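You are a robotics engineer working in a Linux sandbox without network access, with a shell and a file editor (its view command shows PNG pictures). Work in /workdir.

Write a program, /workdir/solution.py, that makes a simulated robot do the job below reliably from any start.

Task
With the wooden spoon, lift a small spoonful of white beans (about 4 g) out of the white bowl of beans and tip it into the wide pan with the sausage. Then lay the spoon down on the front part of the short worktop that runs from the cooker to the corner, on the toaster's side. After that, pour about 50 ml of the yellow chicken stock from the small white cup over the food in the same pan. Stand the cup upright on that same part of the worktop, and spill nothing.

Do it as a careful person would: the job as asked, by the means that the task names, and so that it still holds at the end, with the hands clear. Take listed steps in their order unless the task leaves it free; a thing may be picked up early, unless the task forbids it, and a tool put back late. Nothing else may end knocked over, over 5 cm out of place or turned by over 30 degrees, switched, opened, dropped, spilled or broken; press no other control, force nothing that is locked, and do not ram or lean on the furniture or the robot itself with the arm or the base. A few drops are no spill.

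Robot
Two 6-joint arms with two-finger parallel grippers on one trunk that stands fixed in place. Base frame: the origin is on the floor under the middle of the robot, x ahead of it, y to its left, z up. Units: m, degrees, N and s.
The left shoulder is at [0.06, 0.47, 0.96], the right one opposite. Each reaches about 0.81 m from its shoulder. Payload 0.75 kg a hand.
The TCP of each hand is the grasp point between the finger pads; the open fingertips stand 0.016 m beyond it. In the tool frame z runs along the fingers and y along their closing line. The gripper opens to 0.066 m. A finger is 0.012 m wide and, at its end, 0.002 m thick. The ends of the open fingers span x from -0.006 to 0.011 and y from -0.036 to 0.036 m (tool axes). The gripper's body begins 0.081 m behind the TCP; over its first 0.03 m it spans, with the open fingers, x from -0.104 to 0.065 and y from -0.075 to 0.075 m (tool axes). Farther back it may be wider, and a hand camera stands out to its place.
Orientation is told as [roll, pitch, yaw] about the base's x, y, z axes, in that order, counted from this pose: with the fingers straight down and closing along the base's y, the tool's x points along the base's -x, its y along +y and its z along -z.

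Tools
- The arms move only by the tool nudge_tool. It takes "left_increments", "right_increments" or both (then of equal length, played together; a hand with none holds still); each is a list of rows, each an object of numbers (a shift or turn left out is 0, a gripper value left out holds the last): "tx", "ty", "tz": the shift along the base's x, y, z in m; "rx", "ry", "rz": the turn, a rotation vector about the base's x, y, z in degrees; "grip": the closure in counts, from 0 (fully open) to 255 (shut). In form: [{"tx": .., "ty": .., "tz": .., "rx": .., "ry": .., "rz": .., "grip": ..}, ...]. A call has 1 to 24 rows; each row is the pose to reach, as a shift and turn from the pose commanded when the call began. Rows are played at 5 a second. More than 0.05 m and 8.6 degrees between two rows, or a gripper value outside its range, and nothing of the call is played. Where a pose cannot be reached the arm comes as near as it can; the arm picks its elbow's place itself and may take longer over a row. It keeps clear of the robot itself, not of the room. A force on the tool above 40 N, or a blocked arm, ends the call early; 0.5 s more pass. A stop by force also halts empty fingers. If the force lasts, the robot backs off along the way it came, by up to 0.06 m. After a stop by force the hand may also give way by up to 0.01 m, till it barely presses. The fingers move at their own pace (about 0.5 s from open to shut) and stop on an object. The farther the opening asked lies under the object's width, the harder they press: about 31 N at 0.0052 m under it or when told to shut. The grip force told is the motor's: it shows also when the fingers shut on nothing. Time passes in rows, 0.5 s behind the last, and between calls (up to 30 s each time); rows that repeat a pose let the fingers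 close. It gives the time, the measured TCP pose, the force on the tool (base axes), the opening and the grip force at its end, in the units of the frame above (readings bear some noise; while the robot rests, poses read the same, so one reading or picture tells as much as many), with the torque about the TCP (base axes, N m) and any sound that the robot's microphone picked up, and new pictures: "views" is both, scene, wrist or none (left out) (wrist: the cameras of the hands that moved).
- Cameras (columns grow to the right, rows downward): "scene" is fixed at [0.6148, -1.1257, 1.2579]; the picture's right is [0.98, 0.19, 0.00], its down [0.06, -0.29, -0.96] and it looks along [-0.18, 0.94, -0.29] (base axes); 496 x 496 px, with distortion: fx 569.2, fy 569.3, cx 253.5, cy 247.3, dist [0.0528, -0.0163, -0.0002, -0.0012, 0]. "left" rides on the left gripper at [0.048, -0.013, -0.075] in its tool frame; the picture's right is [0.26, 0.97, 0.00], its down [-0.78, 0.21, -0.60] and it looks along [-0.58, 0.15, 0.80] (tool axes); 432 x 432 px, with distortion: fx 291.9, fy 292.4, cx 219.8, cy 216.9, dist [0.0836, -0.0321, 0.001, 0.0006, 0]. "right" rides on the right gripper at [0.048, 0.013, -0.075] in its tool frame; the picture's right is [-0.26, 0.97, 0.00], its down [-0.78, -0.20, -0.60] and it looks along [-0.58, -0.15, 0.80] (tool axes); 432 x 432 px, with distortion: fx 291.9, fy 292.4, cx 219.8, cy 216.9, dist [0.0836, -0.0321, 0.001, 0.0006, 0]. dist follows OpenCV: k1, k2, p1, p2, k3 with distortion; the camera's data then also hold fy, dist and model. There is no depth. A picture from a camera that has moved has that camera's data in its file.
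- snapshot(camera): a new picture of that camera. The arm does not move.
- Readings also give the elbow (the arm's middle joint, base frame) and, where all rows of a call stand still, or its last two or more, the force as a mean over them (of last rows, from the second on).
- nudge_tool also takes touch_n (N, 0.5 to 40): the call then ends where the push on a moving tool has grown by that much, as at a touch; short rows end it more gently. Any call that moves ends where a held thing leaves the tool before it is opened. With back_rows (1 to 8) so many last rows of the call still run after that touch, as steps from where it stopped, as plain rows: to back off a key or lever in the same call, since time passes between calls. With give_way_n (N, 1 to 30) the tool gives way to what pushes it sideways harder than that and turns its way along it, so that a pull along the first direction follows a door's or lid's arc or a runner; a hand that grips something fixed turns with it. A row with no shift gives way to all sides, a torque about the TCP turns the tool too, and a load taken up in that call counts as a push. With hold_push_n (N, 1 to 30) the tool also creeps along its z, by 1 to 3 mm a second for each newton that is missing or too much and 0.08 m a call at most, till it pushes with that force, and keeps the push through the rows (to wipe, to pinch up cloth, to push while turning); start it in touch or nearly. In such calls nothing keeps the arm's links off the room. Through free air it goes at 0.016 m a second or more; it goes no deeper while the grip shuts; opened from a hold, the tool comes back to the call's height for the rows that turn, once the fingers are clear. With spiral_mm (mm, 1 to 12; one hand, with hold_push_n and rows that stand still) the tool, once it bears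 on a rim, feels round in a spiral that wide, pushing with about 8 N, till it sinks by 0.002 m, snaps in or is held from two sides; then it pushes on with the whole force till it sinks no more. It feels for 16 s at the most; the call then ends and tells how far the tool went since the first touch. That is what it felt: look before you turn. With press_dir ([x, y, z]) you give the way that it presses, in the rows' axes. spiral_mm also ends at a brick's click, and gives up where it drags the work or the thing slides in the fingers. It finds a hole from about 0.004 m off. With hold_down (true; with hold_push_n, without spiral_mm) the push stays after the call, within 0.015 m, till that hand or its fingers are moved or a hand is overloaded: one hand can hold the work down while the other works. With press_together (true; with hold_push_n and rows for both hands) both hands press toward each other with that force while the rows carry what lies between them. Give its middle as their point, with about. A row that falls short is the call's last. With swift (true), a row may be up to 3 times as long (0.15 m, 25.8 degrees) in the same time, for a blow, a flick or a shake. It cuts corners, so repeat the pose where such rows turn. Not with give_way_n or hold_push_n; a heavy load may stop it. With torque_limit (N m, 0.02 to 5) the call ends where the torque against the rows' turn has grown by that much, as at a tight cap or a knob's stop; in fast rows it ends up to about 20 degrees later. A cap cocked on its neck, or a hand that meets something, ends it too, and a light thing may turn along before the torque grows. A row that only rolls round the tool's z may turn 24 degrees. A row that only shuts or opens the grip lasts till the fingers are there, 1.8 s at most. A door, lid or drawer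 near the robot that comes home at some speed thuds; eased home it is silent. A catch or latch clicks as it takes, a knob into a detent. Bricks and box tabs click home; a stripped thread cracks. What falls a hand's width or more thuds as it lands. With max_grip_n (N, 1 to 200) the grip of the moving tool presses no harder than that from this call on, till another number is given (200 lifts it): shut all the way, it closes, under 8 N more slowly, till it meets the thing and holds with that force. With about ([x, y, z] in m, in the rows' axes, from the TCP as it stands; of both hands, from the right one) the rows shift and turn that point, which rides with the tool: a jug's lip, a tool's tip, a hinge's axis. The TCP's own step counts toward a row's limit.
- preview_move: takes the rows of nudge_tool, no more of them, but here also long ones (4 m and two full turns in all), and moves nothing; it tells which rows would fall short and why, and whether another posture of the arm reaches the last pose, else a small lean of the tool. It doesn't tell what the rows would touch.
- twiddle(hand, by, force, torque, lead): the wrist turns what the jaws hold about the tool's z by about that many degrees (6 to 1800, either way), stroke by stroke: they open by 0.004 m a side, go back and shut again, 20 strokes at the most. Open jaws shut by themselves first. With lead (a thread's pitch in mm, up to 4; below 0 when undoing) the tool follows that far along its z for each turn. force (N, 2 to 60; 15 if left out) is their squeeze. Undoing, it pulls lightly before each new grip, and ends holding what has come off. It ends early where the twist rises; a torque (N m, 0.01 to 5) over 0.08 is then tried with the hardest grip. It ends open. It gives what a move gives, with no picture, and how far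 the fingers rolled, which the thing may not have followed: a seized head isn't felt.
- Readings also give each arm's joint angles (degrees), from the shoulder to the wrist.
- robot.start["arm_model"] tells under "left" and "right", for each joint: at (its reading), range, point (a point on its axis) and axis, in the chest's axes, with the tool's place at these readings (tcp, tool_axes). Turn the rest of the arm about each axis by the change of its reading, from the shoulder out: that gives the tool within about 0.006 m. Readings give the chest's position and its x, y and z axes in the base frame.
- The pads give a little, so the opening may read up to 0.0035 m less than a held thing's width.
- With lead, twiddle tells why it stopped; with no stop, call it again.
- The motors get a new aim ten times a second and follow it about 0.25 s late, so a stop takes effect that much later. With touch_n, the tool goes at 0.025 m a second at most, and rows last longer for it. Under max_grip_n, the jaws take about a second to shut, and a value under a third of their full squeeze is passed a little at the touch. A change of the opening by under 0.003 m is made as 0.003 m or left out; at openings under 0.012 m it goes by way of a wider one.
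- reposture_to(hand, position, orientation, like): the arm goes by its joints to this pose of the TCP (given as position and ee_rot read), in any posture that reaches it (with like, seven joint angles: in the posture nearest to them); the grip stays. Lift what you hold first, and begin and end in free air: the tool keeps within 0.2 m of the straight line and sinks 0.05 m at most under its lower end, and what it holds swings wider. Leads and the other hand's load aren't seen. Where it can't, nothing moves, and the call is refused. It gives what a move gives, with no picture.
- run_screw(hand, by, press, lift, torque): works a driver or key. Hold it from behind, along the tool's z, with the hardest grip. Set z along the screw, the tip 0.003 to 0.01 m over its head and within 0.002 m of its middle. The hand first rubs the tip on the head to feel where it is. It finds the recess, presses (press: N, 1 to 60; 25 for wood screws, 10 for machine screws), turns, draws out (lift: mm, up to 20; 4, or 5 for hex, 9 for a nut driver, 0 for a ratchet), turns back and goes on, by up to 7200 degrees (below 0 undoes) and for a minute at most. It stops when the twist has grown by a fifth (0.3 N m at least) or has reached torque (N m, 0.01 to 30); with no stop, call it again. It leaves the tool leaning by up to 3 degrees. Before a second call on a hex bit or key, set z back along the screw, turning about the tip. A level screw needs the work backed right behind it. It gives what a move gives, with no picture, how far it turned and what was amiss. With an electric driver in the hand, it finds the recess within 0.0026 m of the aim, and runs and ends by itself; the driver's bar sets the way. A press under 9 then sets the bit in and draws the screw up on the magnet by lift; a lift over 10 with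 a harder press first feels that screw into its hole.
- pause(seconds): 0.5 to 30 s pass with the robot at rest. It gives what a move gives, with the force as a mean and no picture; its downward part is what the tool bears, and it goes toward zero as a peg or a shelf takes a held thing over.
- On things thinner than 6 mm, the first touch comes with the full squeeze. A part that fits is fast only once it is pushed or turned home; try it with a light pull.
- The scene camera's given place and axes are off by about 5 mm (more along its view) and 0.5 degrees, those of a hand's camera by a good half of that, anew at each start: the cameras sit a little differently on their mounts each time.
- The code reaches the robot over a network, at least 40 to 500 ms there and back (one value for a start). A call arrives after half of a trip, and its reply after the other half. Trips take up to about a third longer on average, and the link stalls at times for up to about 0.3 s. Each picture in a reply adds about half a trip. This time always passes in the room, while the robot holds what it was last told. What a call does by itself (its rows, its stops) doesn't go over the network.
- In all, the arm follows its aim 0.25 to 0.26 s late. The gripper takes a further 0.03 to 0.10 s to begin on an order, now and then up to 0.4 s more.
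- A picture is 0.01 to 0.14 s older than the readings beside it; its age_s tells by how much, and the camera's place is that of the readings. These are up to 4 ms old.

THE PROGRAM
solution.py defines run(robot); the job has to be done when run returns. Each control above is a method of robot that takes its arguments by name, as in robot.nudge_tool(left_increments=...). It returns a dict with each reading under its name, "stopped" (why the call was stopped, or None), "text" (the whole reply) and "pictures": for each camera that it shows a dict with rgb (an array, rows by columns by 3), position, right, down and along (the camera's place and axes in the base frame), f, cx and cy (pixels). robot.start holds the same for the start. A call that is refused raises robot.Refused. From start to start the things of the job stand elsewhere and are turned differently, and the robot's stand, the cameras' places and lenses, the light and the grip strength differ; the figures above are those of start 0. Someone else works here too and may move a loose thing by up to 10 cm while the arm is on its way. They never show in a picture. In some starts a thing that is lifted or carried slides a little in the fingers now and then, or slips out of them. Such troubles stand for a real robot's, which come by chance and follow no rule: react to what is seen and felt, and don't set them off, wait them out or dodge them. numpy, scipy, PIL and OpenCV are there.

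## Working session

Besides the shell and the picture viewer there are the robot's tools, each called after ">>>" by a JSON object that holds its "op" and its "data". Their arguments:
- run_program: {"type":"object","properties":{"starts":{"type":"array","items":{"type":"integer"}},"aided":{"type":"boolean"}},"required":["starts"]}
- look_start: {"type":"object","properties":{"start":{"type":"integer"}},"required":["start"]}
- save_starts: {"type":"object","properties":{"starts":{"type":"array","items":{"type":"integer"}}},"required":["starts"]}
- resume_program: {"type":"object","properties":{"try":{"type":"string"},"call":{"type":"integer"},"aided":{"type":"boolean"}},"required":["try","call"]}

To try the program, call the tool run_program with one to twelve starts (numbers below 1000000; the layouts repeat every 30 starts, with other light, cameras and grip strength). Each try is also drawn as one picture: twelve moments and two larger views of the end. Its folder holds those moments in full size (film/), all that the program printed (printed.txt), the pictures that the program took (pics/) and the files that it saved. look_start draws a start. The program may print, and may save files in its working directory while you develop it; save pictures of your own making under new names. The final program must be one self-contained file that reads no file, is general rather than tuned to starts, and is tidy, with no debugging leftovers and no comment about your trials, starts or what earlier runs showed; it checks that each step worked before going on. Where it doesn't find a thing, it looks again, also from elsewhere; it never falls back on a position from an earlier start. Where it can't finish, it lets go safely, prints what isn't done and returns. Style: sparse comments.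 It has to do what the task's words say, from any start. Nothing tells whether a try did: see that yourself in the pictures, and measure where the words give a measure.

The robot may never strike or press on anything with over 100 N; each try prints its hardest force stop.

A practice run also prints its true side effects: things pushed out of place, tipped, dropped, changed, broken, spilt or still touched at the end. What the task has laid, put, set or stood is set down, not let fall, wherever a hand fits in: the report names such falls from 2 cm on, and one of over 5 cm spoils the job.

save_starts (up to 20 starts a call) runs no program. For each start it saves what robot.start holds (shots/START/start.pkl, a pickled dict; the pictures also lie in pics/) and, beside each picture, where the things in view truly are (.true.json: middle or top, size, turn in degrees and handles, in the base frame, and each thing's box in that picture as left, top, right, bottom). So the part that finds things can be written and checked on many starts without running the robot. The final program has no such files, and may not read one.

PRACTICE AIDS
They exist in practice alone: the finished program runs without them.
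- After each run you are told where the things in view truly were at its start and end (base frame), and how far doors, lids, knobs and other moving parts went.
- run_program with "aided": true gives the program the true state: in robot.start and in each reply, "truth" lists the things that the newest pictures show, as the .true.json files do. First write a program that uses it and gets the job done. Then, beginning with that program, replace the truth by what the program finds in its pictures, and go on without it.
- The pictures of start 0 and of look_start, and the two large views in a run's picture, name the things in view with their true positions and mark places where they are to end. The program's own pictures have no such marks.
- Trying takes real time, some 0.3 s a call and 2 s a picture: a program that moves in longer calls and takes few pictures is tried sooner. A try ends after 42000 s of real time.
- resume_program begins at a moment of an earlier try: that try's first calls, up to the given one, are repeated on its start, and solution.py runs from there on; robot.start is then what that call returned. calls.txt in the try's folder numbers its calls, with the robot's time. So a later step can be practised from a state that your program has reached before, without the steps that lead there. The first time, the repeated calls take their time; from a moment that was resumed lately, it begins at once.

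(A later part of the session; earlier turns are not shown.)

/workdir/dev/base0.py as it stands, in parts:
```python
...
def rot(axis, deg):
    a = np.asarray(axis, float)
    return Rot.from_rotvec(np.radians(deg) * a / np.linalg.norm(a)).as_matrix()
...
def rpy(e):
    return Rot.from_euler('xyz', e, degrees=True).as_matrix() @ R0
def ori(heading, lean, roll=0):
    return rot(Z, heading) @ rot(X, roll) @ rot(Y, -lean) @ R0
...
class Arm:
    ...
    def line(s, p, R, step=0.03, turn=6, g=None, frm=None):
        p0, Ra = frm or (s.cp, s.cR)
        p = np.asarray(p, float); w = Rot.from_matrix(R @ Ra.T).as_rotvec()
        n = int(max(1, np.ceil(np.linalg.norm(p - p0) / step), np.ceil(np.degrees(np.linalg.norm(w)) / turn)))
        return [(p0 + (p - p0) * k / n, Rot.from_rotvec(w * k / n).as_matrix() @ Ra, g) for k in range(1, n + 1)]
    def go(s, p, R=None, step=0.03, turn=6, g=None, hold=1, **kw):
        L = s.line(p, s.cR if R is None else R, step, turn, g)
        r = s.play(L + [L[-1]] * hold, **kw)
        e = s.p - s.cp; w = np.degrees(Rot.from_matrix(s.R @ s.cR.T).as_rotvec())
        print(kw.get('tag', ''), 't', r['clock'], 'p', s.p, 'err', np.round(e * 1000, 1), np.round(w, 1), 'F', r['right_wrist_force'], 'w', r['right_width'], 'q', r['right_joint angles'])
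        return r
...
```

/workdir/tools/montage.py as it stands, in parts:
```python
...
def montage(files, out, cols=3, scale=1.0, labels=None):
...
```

View /workdir/view/a.png

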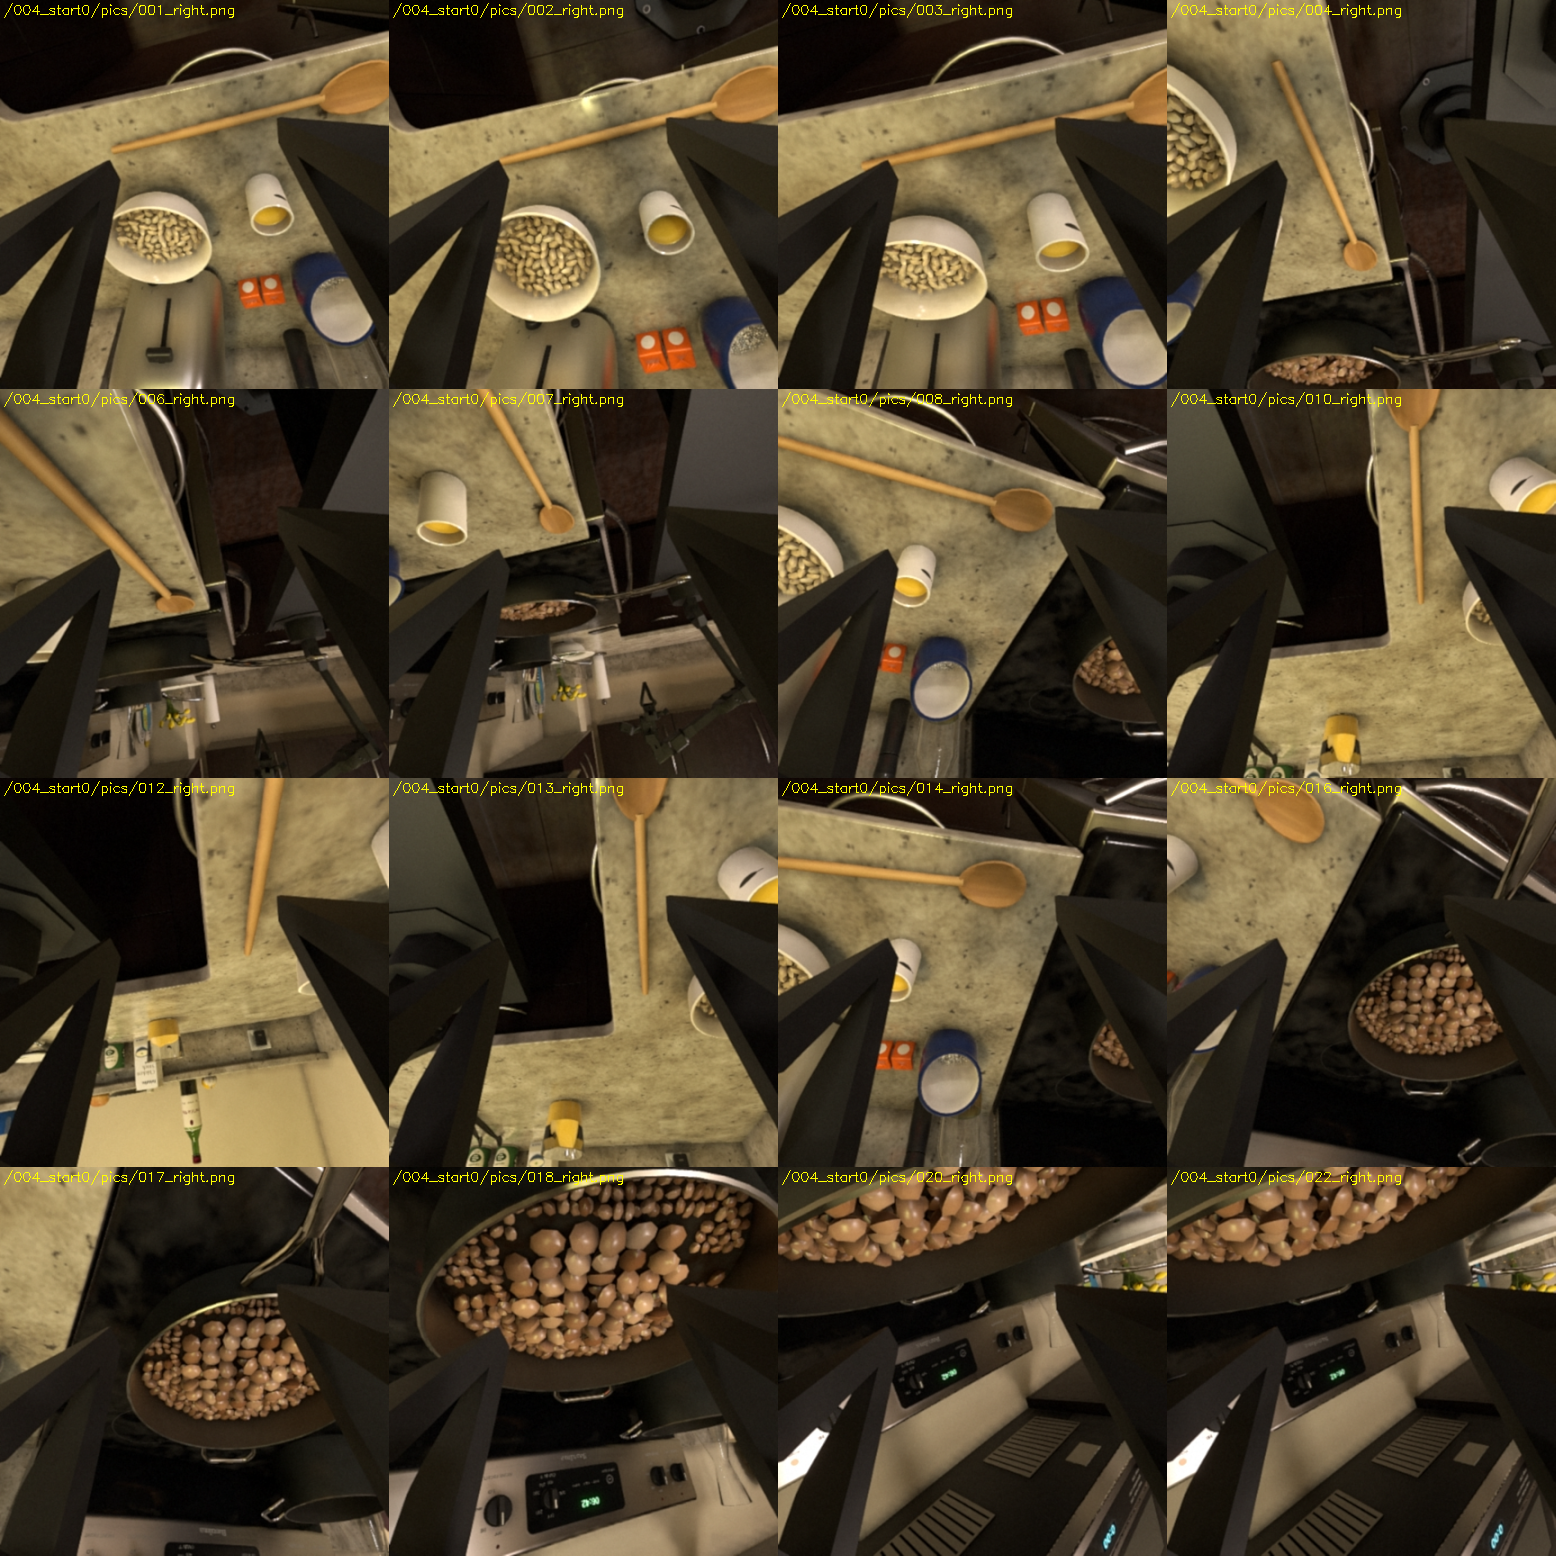

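```bash
cd /workdir; cat > dev/kin.py <<'E'
SHOULDER = np.array([0.06, -0.47, 0.96])
UPPER, CRANK, FORE, HAND = 0.3059, 11.31, 0.3, 0.2
def fk(q, frames=False):
    A1 = rot(Z, q[0]); A2 = A1 @ rot(Y, q[1]); A3 = A2 @ rot(Y, q[2])
    elbow = SHOULDER + A2 @ np.array([0.06, 0, 0.3])
    wrist = elbow + A3 @ Z * FORE
    A4 = A3 @ rot(Z, q[3]); A5 = A4 @ rot(Y, q[4]); A6 = A5 @ rot(Z, q[5])
    tcp = wrist + A6 @ Z * HAND
    if frames: return tcp, A6, [(SHOULDER, Z), (SHOULDER, A1 @ Y), (elbow, A1 @ Y), (wrist, A3 @ Z), (wrist, A4 @ Y), (wrist, A6 @ Z)]
    return tcp, A6
def q6(r):
    q = r['right_joint angles']; return np.array([q[0], q[1], q[3], q[4], q[5], q[6]])
E
cat > /tmp/t.py <<'E'
exec(open('dev/base0.py').read()); exec(open('dev/kin.py').read())
L=pickle.load(open('runs/004_start0/log.pkl','rb'))
for tag,r in L:
    p,R=fk(q6(r)); Rm=rpy(r['right_ee_rot'])
    o=f"{tag} {np.round((p-r['right_position'])*1000,1)} {np.round(np.degrees(Rot.from_matrix(R@Rm.T).as_rotvec()),2)}"
    if r['pictures'].get('right'):
        c=r['pictures']['right']; C=np.array([c['right'],c['down'],c['along']]).T
        o+=f" cam {np.round(Rm.T@(c['position']-r['right_position']),4)} {np.round((Rm.T@C).T.ravel(),3)}"
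    print(o)
a=cv2.imread('runs/004_start0/pics/002_right.png'); b=cv2.imread('runs/004_start0/pics/003_right.png')
cv2.imwrite('view/a.png',np.hstack([cv2.resize(a[40:370,100:432],None,fx=2.4,fy=2.4,interpolation=cv2.INTER_CUBIC),cv2.resize(b[40:370,100:432],None,fx=2.4,fy=2.4,interpolation=cv2.INTER_CUBIC)]))
E
python3 /tmp/t.py
```

```text
start [ 0.5  0.5 -0.4] [-0.07  0.05  0.06] cam [ 0.0499  0.0129 -0.0726] [-0.254  0.967  0.001 -0.776 -0.203 -0.597 -0.578 -0.152  0.802]
a [ 0.3 -0.1 -0.5] [-0.03  0.08  0.03] cam [ 0.05    0.0125 -0.0729] [-0.254  0.967 -0.001 -0.775 -0.204 -0.597 -0.578 -0.151  0.802]
v0 [ 0.2  0.1 -0.4] [0.02 0.04 0.01] cam [ 0.0499  0.0128 -0.0725] [-0.255  0.967  0.001 -0.775 -0.204 -0.598 -0.578 -0.153  0.802]
v1 [0.3 0.  0.3] [-0.05  0.06  0.09] cam [ 0.0497  0.0127 -0.073 ] [-0.254  0.967  0.001 -0.777 -0.203 -0.596 -0.577 -0.152  0.803]
v2 [ 0.4 -0.5 -0.1] [-0.09  0.05 -0.04] cam [ 0.0498  0.0126 -0.073 ] [-0.255  0.967 -0.    -0.776 -0.205 -0.596 -0.577 -0.152  0.803]
v3 [ 0.   0.4 -0.3] [-0.08  0.02  0.09] cam [ 0.0495  0.0125 -0.0727] [-0.255  0.967 -0.001 -0.777 -0.205 -0.596 -0.576 -0.151  0.803]
v4 [0.3 0.2 0.2] [-0.04  0.02  0.13] cam [ 0.0496  0.0128 -0.0733] [-0.254  0.967 -0.001 -0.777 -0.204 -0.596 -0.577 -0.15   0.803]
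v5 [0.5 0.6 0.1] [0.01 0.01 0.12] cam [ 0.0498  0.0124 -0.073 ] [-0.254  0.967 -0.    -0.776 -0.204 -0.596 -0.577 -0.151  0.803]
v6 [ 0.1  0.3 -0.5] [-0.03 -0.03  0.07] cam [ 0.05    0.0125 -0.0726] [-0.254  0.967 -0.001 -0.776 -0.204 -0.597 -0.578 -0.15   0.802]
v7 [ 0.5  0.2 -0.1] [ 0.03  0.03 -0.  ] cam [ 0.0499  0.0126 -0.0727] [-0.255  0.967 -0.001 -0.776 -0.205 -0.597 -0.578 -0.152  0.802]
v8 [ 0.6 -0.  -0.1] [ 0.07 -0.13 -0.02] cam [ 0.0497  0.0125 -0.0728] [-0.254  0.967 -0.001 -0.775 -0.204 -0.597 -0.578 -0.151  0.802]
v9 [0.2 0.4 0.1] [-0.   -0.01  0.17] cam [ 0.0496  0.0125 -0.0731] [-0.253  0.967  0.001 -0.776 -0.203 -0.597 -0.577 -0.152  0.802]
v10 [0.1 0.1 0.2] [0.03 0.07 0.02] cam [ 0.0499  0.0128 -0.0732] [-0.255  0.967 -0.    -0.777 -0.204 -0.596 -0.576 -0.152  0.803]
v11 [ 0.   0.  -0.1] [-0.06 -0.01  0.04] cam [ 0.05    0.0125 -0.0729] [-0.254  0.967  0.    -0.776 -0.204 -0.596 -0.577 -0.151  0.803]
v12 [ 0.1  0.2 -1.2] [-0.09  0.11 -0.  ] cam [ 0.0501  0.0127 -0.0728] [-0.255  0.967 -0.    -0.776 -0.205 -0.596 -0.577 -0.152  0.803]
v13 [ 0.4  0.6 -0.7] [-0.04  0.07  0.01] cam [ 0.0499  0.0128 -0.0729] [-0.255  0.967 -0.002 -0.776 -0.206 -0.596 -0.577 -0.151  0.803]
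```

View /workdir/view/a.png

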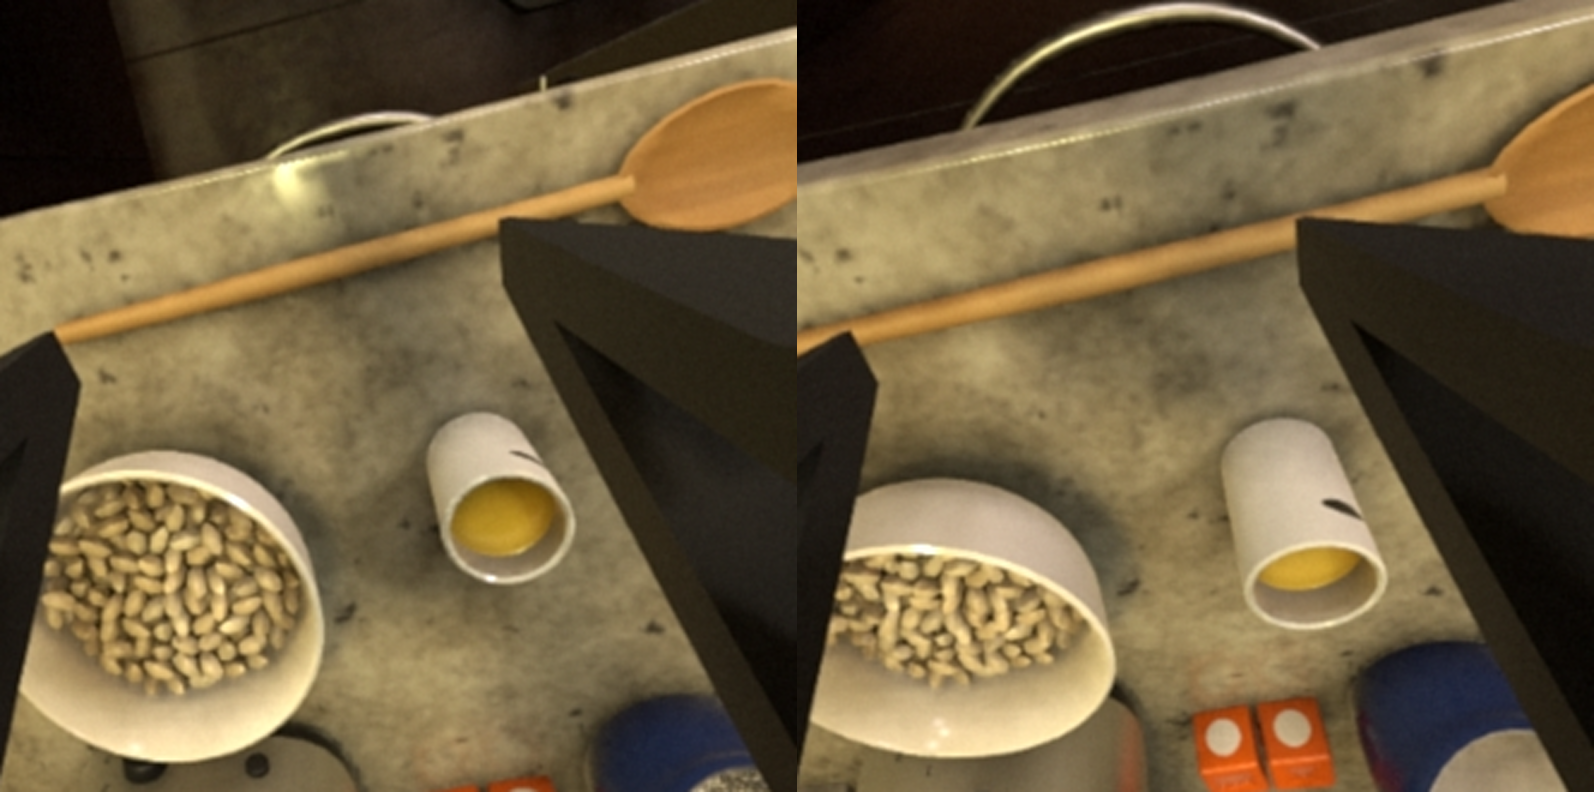

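```bash
cd /workdir; cat > /tmp/t.py <<'E'
import numpy as np, cv2, sys
sys.path.insert(0,'tools'); from montage import montage
ims=[]
for s in (2,7,11,27):
    im=cv2.imread(f'shots/{s}/pics/000_right.png'); f=np.log(cv2.GaussianBlur(im.astype(np.float32),(0,0),0.8)+6)
    rg=f[...,2]-f[...,1]; gb=f[...,1]-f[...,0]; rb=f[...,2]-f[...,0]
    m=f[...,1]>np.log(70)
    print(s,np.median(rg[m]),np.median(gb[m]),np.median(np.exp(f[...,1][m])))
    rg-=np.median(rg[m]); gb-=np.median(gb[m])
    cm=lambda a,lo,hi: cv2.applyColorMap(np.clip((a-lo)/(hi-lo)*255,0,255).astype(np.uint8),cv2.COLORMAP_TURBO)
    ims+=[cm(rg,-0.1,0.4),cm(gb,-0.4,0.8),cm(f[...,0],3,5.5)]
montage(ims,'view/a.png',3,1.0)
E
python3 /tmp/t.py
```

```text
2 0.12880874 0.3484702 123.74411
7 0.16637182 0.37447572 130.50089
11 0.11090517 0.37131405 97.96422
27 0.07787824 0.2614665 126.0065
```

View /workdir/view/a.png

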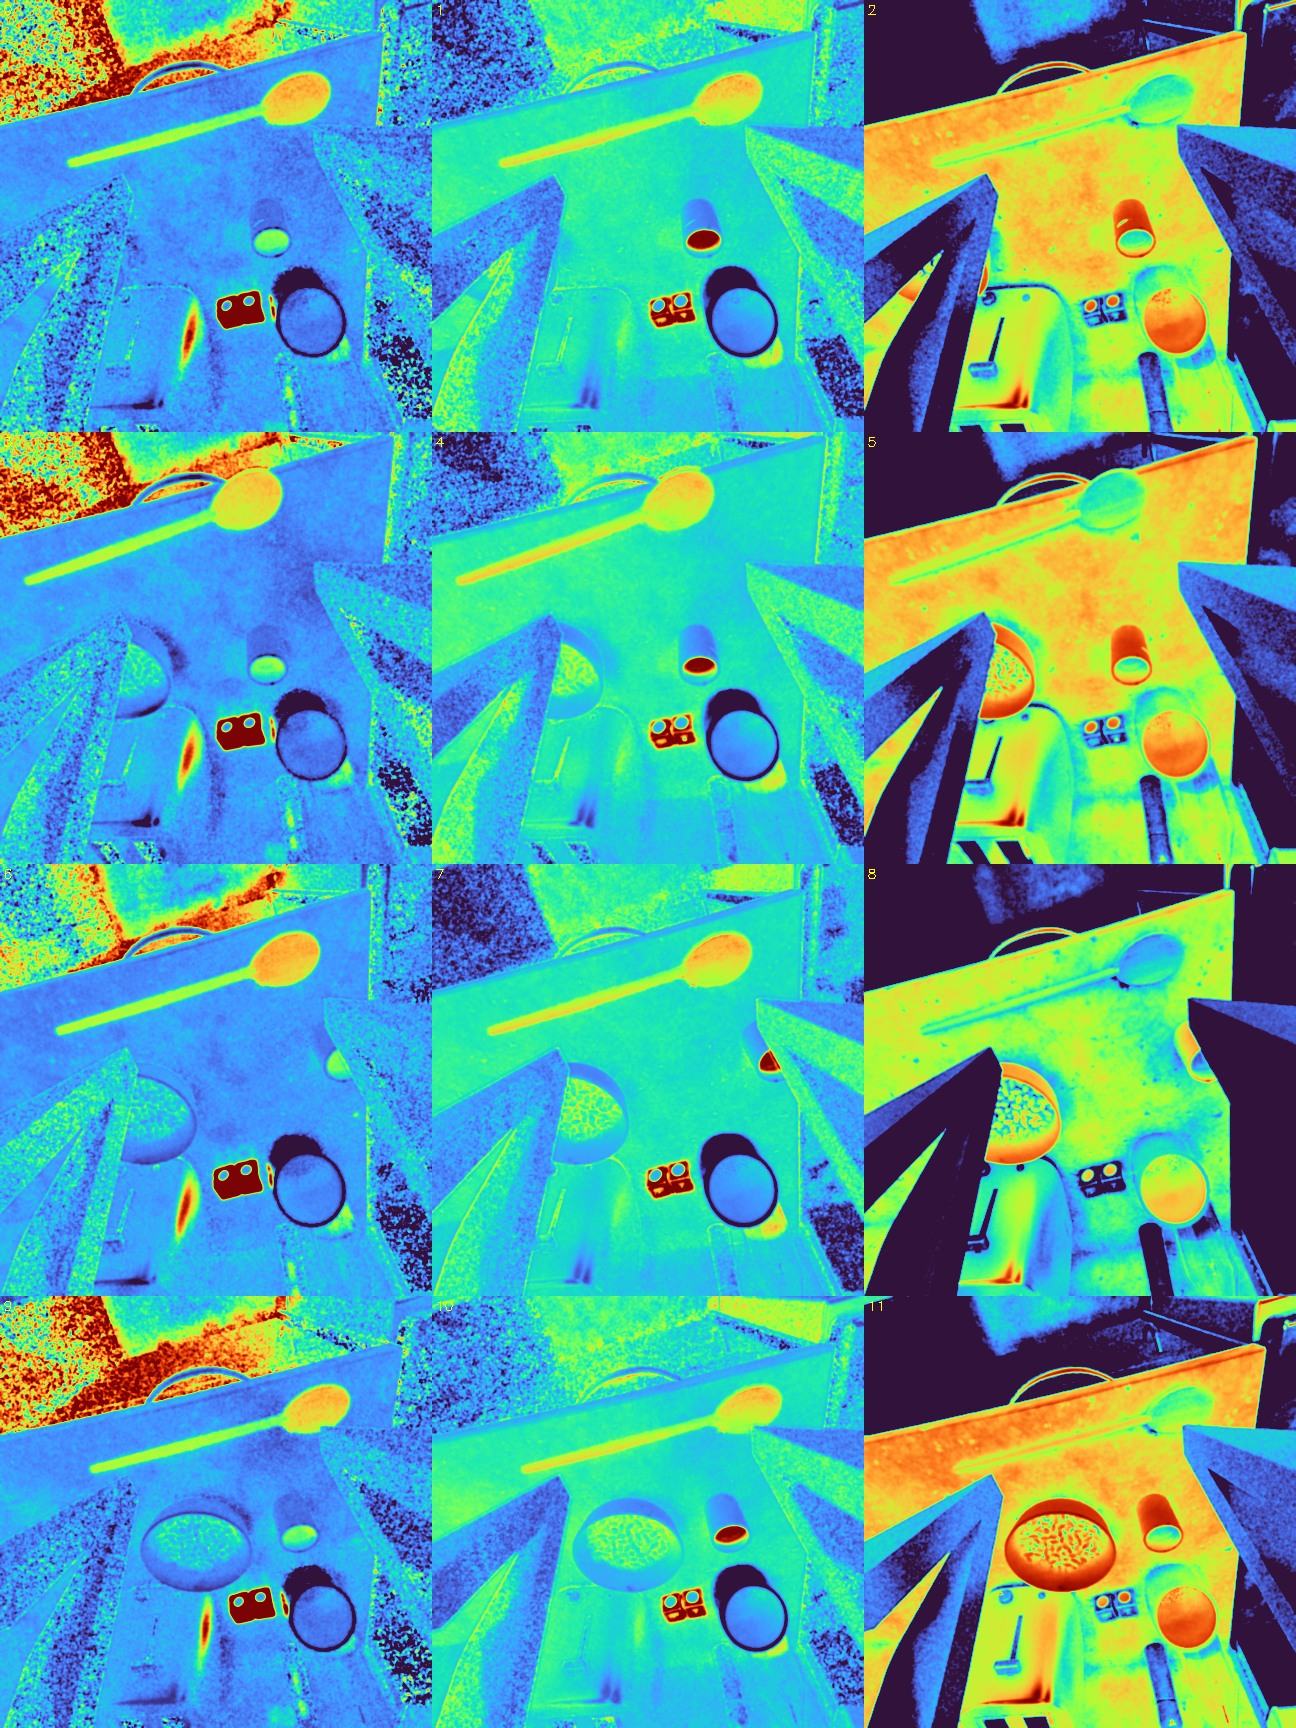

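```bash
cd /workdir; cat > tools/gt.py <<'E'
# offline ground truth of the hand camera's pose from the worktop's texture
import numpy as np, cv2, json, pickle
from scipy.spatial.transform import Rotation as Rot
from scipy.optimize import least_squares
TOP=0.914
X0,Y0,NX,NY=0.25,-0.95,520,860   # world (stand of start 2) 1 mm grid
def stand(s):
    for k in (s%30,s%30+30):
        try:
            for c in ('scene','left','right'):
                for x in json.load(open(f'/workdir/shots/{k}/pics/000_{c}.true.json'))['things']:
                    if x['name']=='short worktop': return np.array(x['top'])-[0.47,-0.39,0.914]
        except FileNotFoundError: pass
    return {16:np.array([.05,0,0]),19:np.array([.05,0,0])}.get(s%30,np.zeros(3))
def KD(c): return np.array([[c['f'],0,c['cx']],[0,c['fy'],c['cy']],[0,0,1.]]),np.array(c['dist'],float)
def pose(c):
    C=np.array([c['right'],c['down'],c['along']]).T; u,_,vt=np.linalg.svd(C); return np.array(c['position'],float),u@vt
def proj(c,p,C,P):
    v=(np.asarray(P).reshape(-1,3)-p)@C; z=np.maximum(v[:,2],1e-3); x,y=v[:,0]/z,v[:,1]/z; k1,k2,p1,p2,_=c['dist']; r=np.minimum(x*x+y*y,2.0); g=1+k1*r+k2*r*r
    return np.stack([c['f']*(x*g+2*p1*x*y+p2*(r+2*x*x))+c['cx'],c['fy']*(y*g+p1*(r+2*y*y)+2*p2*x*y)+c['cy']],1)
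G=np.stack([*np.meshgrid(X0+np.arange(NX)*.001,Y0+np.arange(NY)*.001),np.full((NY,NX),TOP)],-1)
def feats(c):
    f=np.log(cv2.GaussianBlur(c['rgb'].astype(np.float32),(0,0),1.0)+6); m=f[...,1]>np.log(70)
    rg=f[...,0]-f[...,1]; gb=f[...,1]-f[...,2]; rg-=np.median(rg[m]); gb-=np.median(gb[m])
    ok=(f[...,1]>np.log(50))&(abs(rg)<0.08)&(abs(gb)<0.12)
    ok=cv2.morphologyEx(ok.astype(np.uint8),cv2.MORPH_CLOSE,np.ones((5,5)))
    return np.log(c['rgb'].astype(np.float32).mean(2)+6),cv2.erode(ok,np.ones((5,5))),rg,gb
def rect(c,p,C,off,things=()):
    L,ok,_,_=feats(c); ok=ok.copy()
    for (cen,r,z1) in things:
        t=np.linspace(0,6.3,30); P=np.vstack([np.c_[cen[0]+r*np.cos(t),cen[1]+r*np.sin(t),np.full(30,z)] for z in (TOP,z1)])
        if (((P-p)@C)[:,2]>0.02).all(): cv2.fillConvexPoly(ok,cv2.convexHull(np.clip(proj(c,p,C,P),-3000,3000).astype(np.int32)),0)
    uv=proj(c,p,C,G+off).reshape(NY,NX,2).astype(np.float32)
    I=cv2.remap(L,uv,None,cv2.INTER_CUBIC); M=cv2.remap(ok,uv,None,cv2.INTER_NEAREST)>0
    v=(G+off-p); d=np.linalg.norm(v,axis=2); M&=(v@C[:,2]>0.5*d)&(d*d/abs(v[...,2])/c['f']<0.0032)
    M&=(((G[...,0]>0.315)&(G[...,1]<-0.165))|(G[...,1]<-0.68))&(G[...,0]<0.575)
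    Mf=M.astype(np.float32); H=(I-cv2.GaussianBlur(I*Mf,(0,0),7)/(cv2.GaussianBlur(Mf,(0,0),7)+1e-6))*Mf
    return cv2.GaussianBlur(H,(0,0),1.0)*Mf,M
def match(H,M,ref,rad,half=16,step=14,thr=0.55):
    A,B=[],[]
    for y in range(half+rad,NY-half-rad,step):
        for x in range(half+rad,NX-half-rad,step):
            if M[y-half:y+half+1,x-half:x+half+1].mean()<0.85: continue
            S=cv2.matchTemplate(ref[y-half-rad:y+half+rad+1,x-half-rad:x+half+rad+1],H[y-half:y+half+1,x-half:x+half+1],cv2.TM_CCOEFF_NORMED)
            _,v,_,(i,j)=cv2.minMaxLoc(S)
            if v<thr or not(0<i<2*rad and 0<j<2*rad): continue
            dx=0.5*(S[j,i-1]-S[j,i+1])/(S[j,i-1]-2*v+S[j,i+1]-1e-9); dy=0.5*(S[j-1,i]-S[j+1,i])/(S[j-1,i]-2*v+S[j+1,i]-1e-9)
            A.append((x,y)); B.append((x+i-rad+dx,y+j-rad+dy))
    w=lambda a: np.c_[X0+np.array(a).reshape(-1,2)[:,0]*.001,Y0+np.array(a).reshape(-1,2)[:,1]*.001,np.full(len(a),TOP)]
    return w(A),w(B)
def locate(c,p,C,off,ref,things=(),rads=(45,10,4,3)):
    n=0;rms=9
    for rad in rads:
        H,M=rect(c,p,C,off,things); A,B=match(H,M,ref,rad,thr=0.45 if rad>20 else 0.55)
        if len(A)<10: return p,C,0,9
        if rad>8:
            _,inl=cv2.findHomography(A[:,:2]*1000,B[:,:2]*1000,cv2.RANSAC,3.0)
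            if inl is None or inl.sum()<8: return p,C,0,9
            A,B=A[inl[:,0]>0],B[inl[:,0]>0]
        uv=proj(c,p,C,A+off)
        f=lambda x: np.r_[(proj(c,p+x[:3],Rot.from_rotvec(x[3:]).as_matrix()@C,B+off)-uv).ravel(),x[:3]*10,x[3:]*3]
        r=least_squares(f,np.zeros(6),loss='soft_l1',f_scale=0.5,x_scale=0.01); x=r.x; p=p+x[:3]; C=Rot.from_rotvec(x[3:]).as_matrix()@C
        n=len(A); rms=np.median(abs(r.fun[:-6]))
    return p,C,n,rms
def truth(s):
    T={}
    for cc in ('scene','left','right'):
        for x in json.load(open(f'/workdir/shots/{s}/pics/000_{cc}.true.json'))['things']: T[x['name']]=x
    return T
def blockers(T): return [(T[n]['centre'],r,0.99) for n,r in (('bean bowl',0.085),('small white cup',0.035)) if n in T]
E
cat > /tmp/t.py <<'E'
import sys; sys.path.insert(0,'tools')
from gt import *
D=[pickle.load(open(f'shots/{s}/start.pkl','rb')) for s in range(40)]
cams=[d['pictures']['right'] for d in D]; offs=[stand(s) for s in range(40)]; Ts=[truth(s) for s in range(40)]
poses=[]
t=np.linspace(0,6.3,60)
def box(c,p,C,P): uv=proj(c,p,C,P); return np.r_[uv.min(0),uv.max(0)]
def ring(cen,r,z): return np.c_[cen[0]+r*np.cos(t),cen[1]+r*np.sin(t),np.full(60,z)]
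for s in range(40):
    c=cams[s]; p,C=pose(c); T={x['name']:x for x in json.load(open(f'shots/{s}/pics/000_right.true.json'))['things']}
    mods=[]
    for n,x in T.items():
        if 'box' not in x: continue
        cen=np.array(x['centre'])
        if n=='bean bowl': mods.append((np.vstack([ring(cen,.073,.986),ring(cen,.066,.955),ring(cen,.052,.93)]),x['box']))
        if n=='small white cup': mods.append((np.vstack([ring(cen,.025,.986),ring(cen,.024,.916)]),x['box']))
        if n=='wooden spoon':
            u=np.array([np.cos(np.radians(x['yaw'])),np.sin(np.radians(x['yaw'])),0]); v=np.cross([0,0,1],u)
            mods.append((np.vstack([cen+u*(0.125+0.038*np.cos(t))[:,None]+v*0.026*np.sin(t)[:,None]+[0,0,.005],cen-u*.163+v*.004,cen-u*.163-v*.004]),x['box']))
    f=lambda x: np.r_[np.concatenate([box(c,p+x[:3],Rot.from_rotvec(x[3:]).as_matrix()@C,P)-np.array(b) for P,b in mods]),x[:3]/0.006,x[3:]/0.06]
    x=least_squares(f,np.zeros(6),loss='soft_l1',x_scale=.01).x; r=least_squares(f,x,loss='cauchy',x_scale=.01); x=r.x
    poses.append((p+x[:3],Rot.from_rotvec(x[3:]).as_matrix()@C))
for it in range(4):
    S=np.zeros((NY,NX),np.float32); W=S.copy()
    for s in range(40):
        H,M=rect(cams[s],*poses[s],offs[s],blockers(Ts[s])); S+=H; W+=M
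    ref=S/np.maximum(W,1.5)
    out=[locate(cams[s],*poses[s],offs[s],ref,blockers(Ts[s]),rads=(10,4) if it<2 else (3,)) for s in range(40)]
    poses=[o[:2] for o in out]; print(it,np.median([o[3] for o in out]),min(o[2] for o in out))
pickle.dump((ref,poses),open('tools/ref0.pkl','wb'))
cv2.imwrite('view/a.png',np.clip(ref.T*700+128,0,255).astype(np.uint8))
for s in range(40):
    p,C=pose(cams[s]); P,Cc=poses[s]; dR=Cc@C.T; tcp=np.array(D[s]['right_position'])
    print(s,out[s][2],round(out[s][3],2),'dcam',np.round((P-p)*1000,0),'dtcp',np.round((P+dR@(tcp-p)-tcp)*1000,0),'drot',np.round(np.degrees(Rot.from_matrix(dR).as_rotvec()),1))
E
time python3 /tmp/t.py
```

```text
0 0.0701021285284682 59
1 0.046567608361264945 58
2 0.04560067210382357 58
3 0.043921552956007304 57
0 136 0.03 dcam [-1.  1. -1.] dtcp [1. 1. 1.] drot [-1.1 -1.1  2. ]
1 70 0.05 dcam [ 5. -7.  2.] dtcp [ 4. -5.  0.] drot [1.  1.3 1.2]
2 203 0.05 dcam [ 1. -3.  2.] dtcp [ 0. -1.  1.] drot [0.4 1.2 1.4]
3 149 0.04 dcam [  7.   2. -10.] dtcp [10. -4. -6.] drot [-4.8 -2.2 -0.3]
4 155 0.05 dcam [-0.  2. -4.] dtcp [ 4.  2. -1.] drot [-2.5 -2.2  3.3]
5 154 0.04 dcam [ 5.  1. -2.] dtcp [ 5.  1. -2.] drot [-0.9  0.4  1.1]
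6 142 0.03 dcam [ 5. -5. -0.] dtcp [ 2. -5. -2.] drot [ 0.2  1.9 -0.4]
7 209 0.07 dcam [ 4. -2. -3.] dtcp [ 5. -4. -3.] drot [-1.8  0.1  0.9]
8 72 0.07 dcam [-1.  2. -5.] dtcp [-0. -1. -4.] drot [ 0.1 -1.3 -2.8]
9 110 0.07 dcam [-3.  1.  3.] dtcp [-2.  4.  3.] drot [ 2.5 -0.5 -1.1]
10 134 0.03 dcam [ 4. -6. -6.] dtcp [ 4. -4. -6.] drot [-0.6  0.7  2.5]
11 174 0.04 dcam [ 2. -8. -1.] dtcp [-1. -7. -4.] drot [ 1.2  2.9 -0. ]
12 193 0.04 dcam [ 1.  6. -6.] dtcp [ 4.  0. -3.] drot [-2.8 -3.1 -2.4]
13 136 0.04 dcam [ 1.  2. -1.] dtcp [ 1. -0. -0.] drot [-1.4  0.1 -0.4]
14 139 0.03 dcam [-10.   3.  -1.] dtcp [-7.  6.  0.] drot [ 2.1 -2.4  0.8]
15 134 0.07 dcam [ 2. -5. -4.] dtcp [ 3. -1. -4.] drot [0.2 0.3 4.4]
16 127 0.05 dcam [ 2. -6. -8.] dtcp [ 3.  2. -9.] drot [2.4 0.  5.5]
17 144 0.03 dcam [-1. -1. -7.] dtcp [ 1. -1. -6.] drot [ 0.3 -1.6  0.4]
18 113 0.06 dcam [-1.  4. -5.] dtcp [ 2.  6. -4.] drot [ 1.5 -2.3 -0.7]
19 85 0.06 dcam [-4.  1. -0.] dtcp [-5.  2. -1.] drot [ 1.2  1.1 -0.5]
20 83 0.05 dcam [ 2.  4. -2.] dtcp [ 3.  5. -1.] drot [ 0.7 -1.   1.1]
21 117 0.04 dcam [-4. -3. -2.] dtcp [-6.  5. -4.] drot [3.6 2.  3.8]
22 190 0.06 dcam [ 4.  1. -3.] dtcp [ 8.  1. -1.] drot [-3.3 -2.2  4.7]
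23 177 0.04 dcam [ 1. -2. -4.] dtcp [ 1.  0. -4.] drot [0.7 0.3 1.2]
24 101 0.05 dcam [-1.  0. -1.] dtcp [1. 3. 1.] drot [ 0.5 -1.3  2.6]
25 112 0.05 dcam [-5.  4. -1.] dtcp [-4.  7. -1.] drot [ 2.6 -0.5  0. ]
26 84 0.04 dcam [ 4. -3. -5.] dtcp [ 5.  0. -5.] drot [ 0.6 -0.2  2.3]
27 84 0.06 dcam [-1. -2. -3.] dtcp [ 0.  2. -2.] drot [ 1.2 -1.   2.2]
28 119 0.04 dcam [-0.  7. -8.] dtcp [ 3.  4. -5.] drot [-1.1 -3.2 -1.5]
29 156 0.03 dcam [ 3. -0. -2.] dtcp [ 3. -2. -1.] drot [-1.  -0.7 -0.2]
30 162 0.03 dcam [-3. -3. -2.] dtcp [-1. -2. -1.] drot [-1.  -1.1  2.3]
31 80 0.05 dcam [ 1. -4. -3.] dtcp [-0. -1. -5.] drot [1.2 1.2 1.1]
32 201 0.04 dcam [-2. -2. -0.] dtcp [-4.  0. -2.] drot [0.3 1.6 1.6]
33 161 0.04 dcam [ 7.  0. -4.] dtcp [11. -5.  0.] drot [-3.9 -3.3 -0.5]
34 136 0.05 dcam [ 3.  0. -5.] dtcp [ 6.  0. -2.] drot [-2.6 -2.3  3.4]
35 171 0.04 dcam [ 0. -0. -1.] dtcp [ 0. -1. -1.] drot [-1.1  0.3  0.9]
36 120 0.03 dcam [ 1. -2. -4.] dtcp [-2. -1. -6.] drot [ 0.4  2.2 -0.2]
37 153 0.05 dcam [ 6. -1. -5.] dtcp [ 6. -3. -4.] drot [-2.1  0.   0.6]
38 57 0.06 dcam [ 3.  2. -5.] dtcp [ 4. -1. -4.] drot [-0.2 -1.3 -2.7]
39 125 0.04 dcam [-2.  0.  0.] dtcp [-1.  2.  0.] drot [ 2.1 -0.3 -0.9]
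real	0m34.940s
user	1m1.703s
sys	0m4.099s
```

View /workdir/view/a.png

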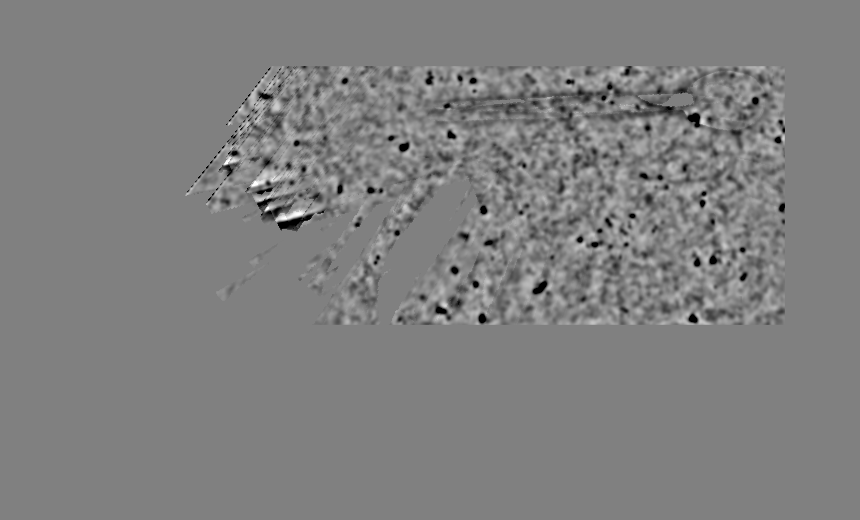

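```bash
cd /workdir; cat >> dev/kin.py <<'E'
LOW = np.array([-172, -100, 4, -172, -102, -172.0]); HIGH = np.array([172, 68, 175, 172, 123, 172.0])
def ik(p, R, near=None):
    w = p - R[:, 2] * HAND - SHOULDER
    r, d = np.hypot(w[0], w[1]), np.linalg.norm(w)
    c = (d * d - UPPER ** 2 - FORE ** 2) / (2 * UPPER * FORE)
    if abs(c) > 1: return None
    bend = np.arccos(c)
    q1 = np.degrees(np.arctan2(w[1], w[0]))
    q2 = np.degrees(np.arctan2(r, w[2]) - np.arctan2(FORE * np.sin(bend), UPPER + FORE * c)) - CRANK
    q3 = np.degrees(bend) + CRANK
    M = (rot(Z, q1) @ rot(Y, q2 + q3)).T @ R
    q4 = np.degrees(np.arctan2(M[1, 2], M[0, 2])); q5 = np.degrees(np.arccos(np.clip(M[2, 2], -1, 1))); q6 = np.degrees(np.arctan2(M[2, 1], -M[2, 0]))
    return np.array([q1, q2, q3, q4, q5, q6])
def reachable(p, R):
    q = ik(np.asarray(p, float), R)
    return q is not None and (q > LOW).all() and (q < HIGH).all() and q[2] > 22
E
cat > dev/e2.py <<'E'
def main(robot):
    a = Arm(robot)
    T = {t['name']: t for t in robot.start['truth']}
    ox = T['wooden spoon']['centre'][0] - 0.352
    rng = np.random.default_rng(3)
    n = 0
    a.go([0.3, -0.35, 1.15], ori(0, 0))
    while n < 22:
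        look = np.array([0.43 + ox + rng.uniform(-.04, .04), rng.uniform(-.52, -.27), 0.914])
        R = ori(rng.uniform(-100, 100), rng.uniform(-20, 25), rng.uniform(-25, 25))
        al = R @ np.array([-0.58, -0.15, 0.8]); h = rng.uniform(0.2, 0.3)
        p = look - al * h / -al[2] - R @ np.array([0.05, 0.013, -0.073])
        if p[2] < 1.06 or p[0] > 0.45 + ox or p[0] < 0.22 or np.linalg.norm(Rot.from_matrix(R @ a.cR.T).as_rotvec()) > 1.4: continue
        if not all(reachable(pp, RR) for pp, RR, _ in a.line(p, R)): continue
        a.go(p, R, step=0.04, turn=8, views='wrist', tag=f'v{n}'); n += 1
E
cat dev/base0.py dev/kin.py dev/e2.py > solution.py
```

```text
(no output)
```

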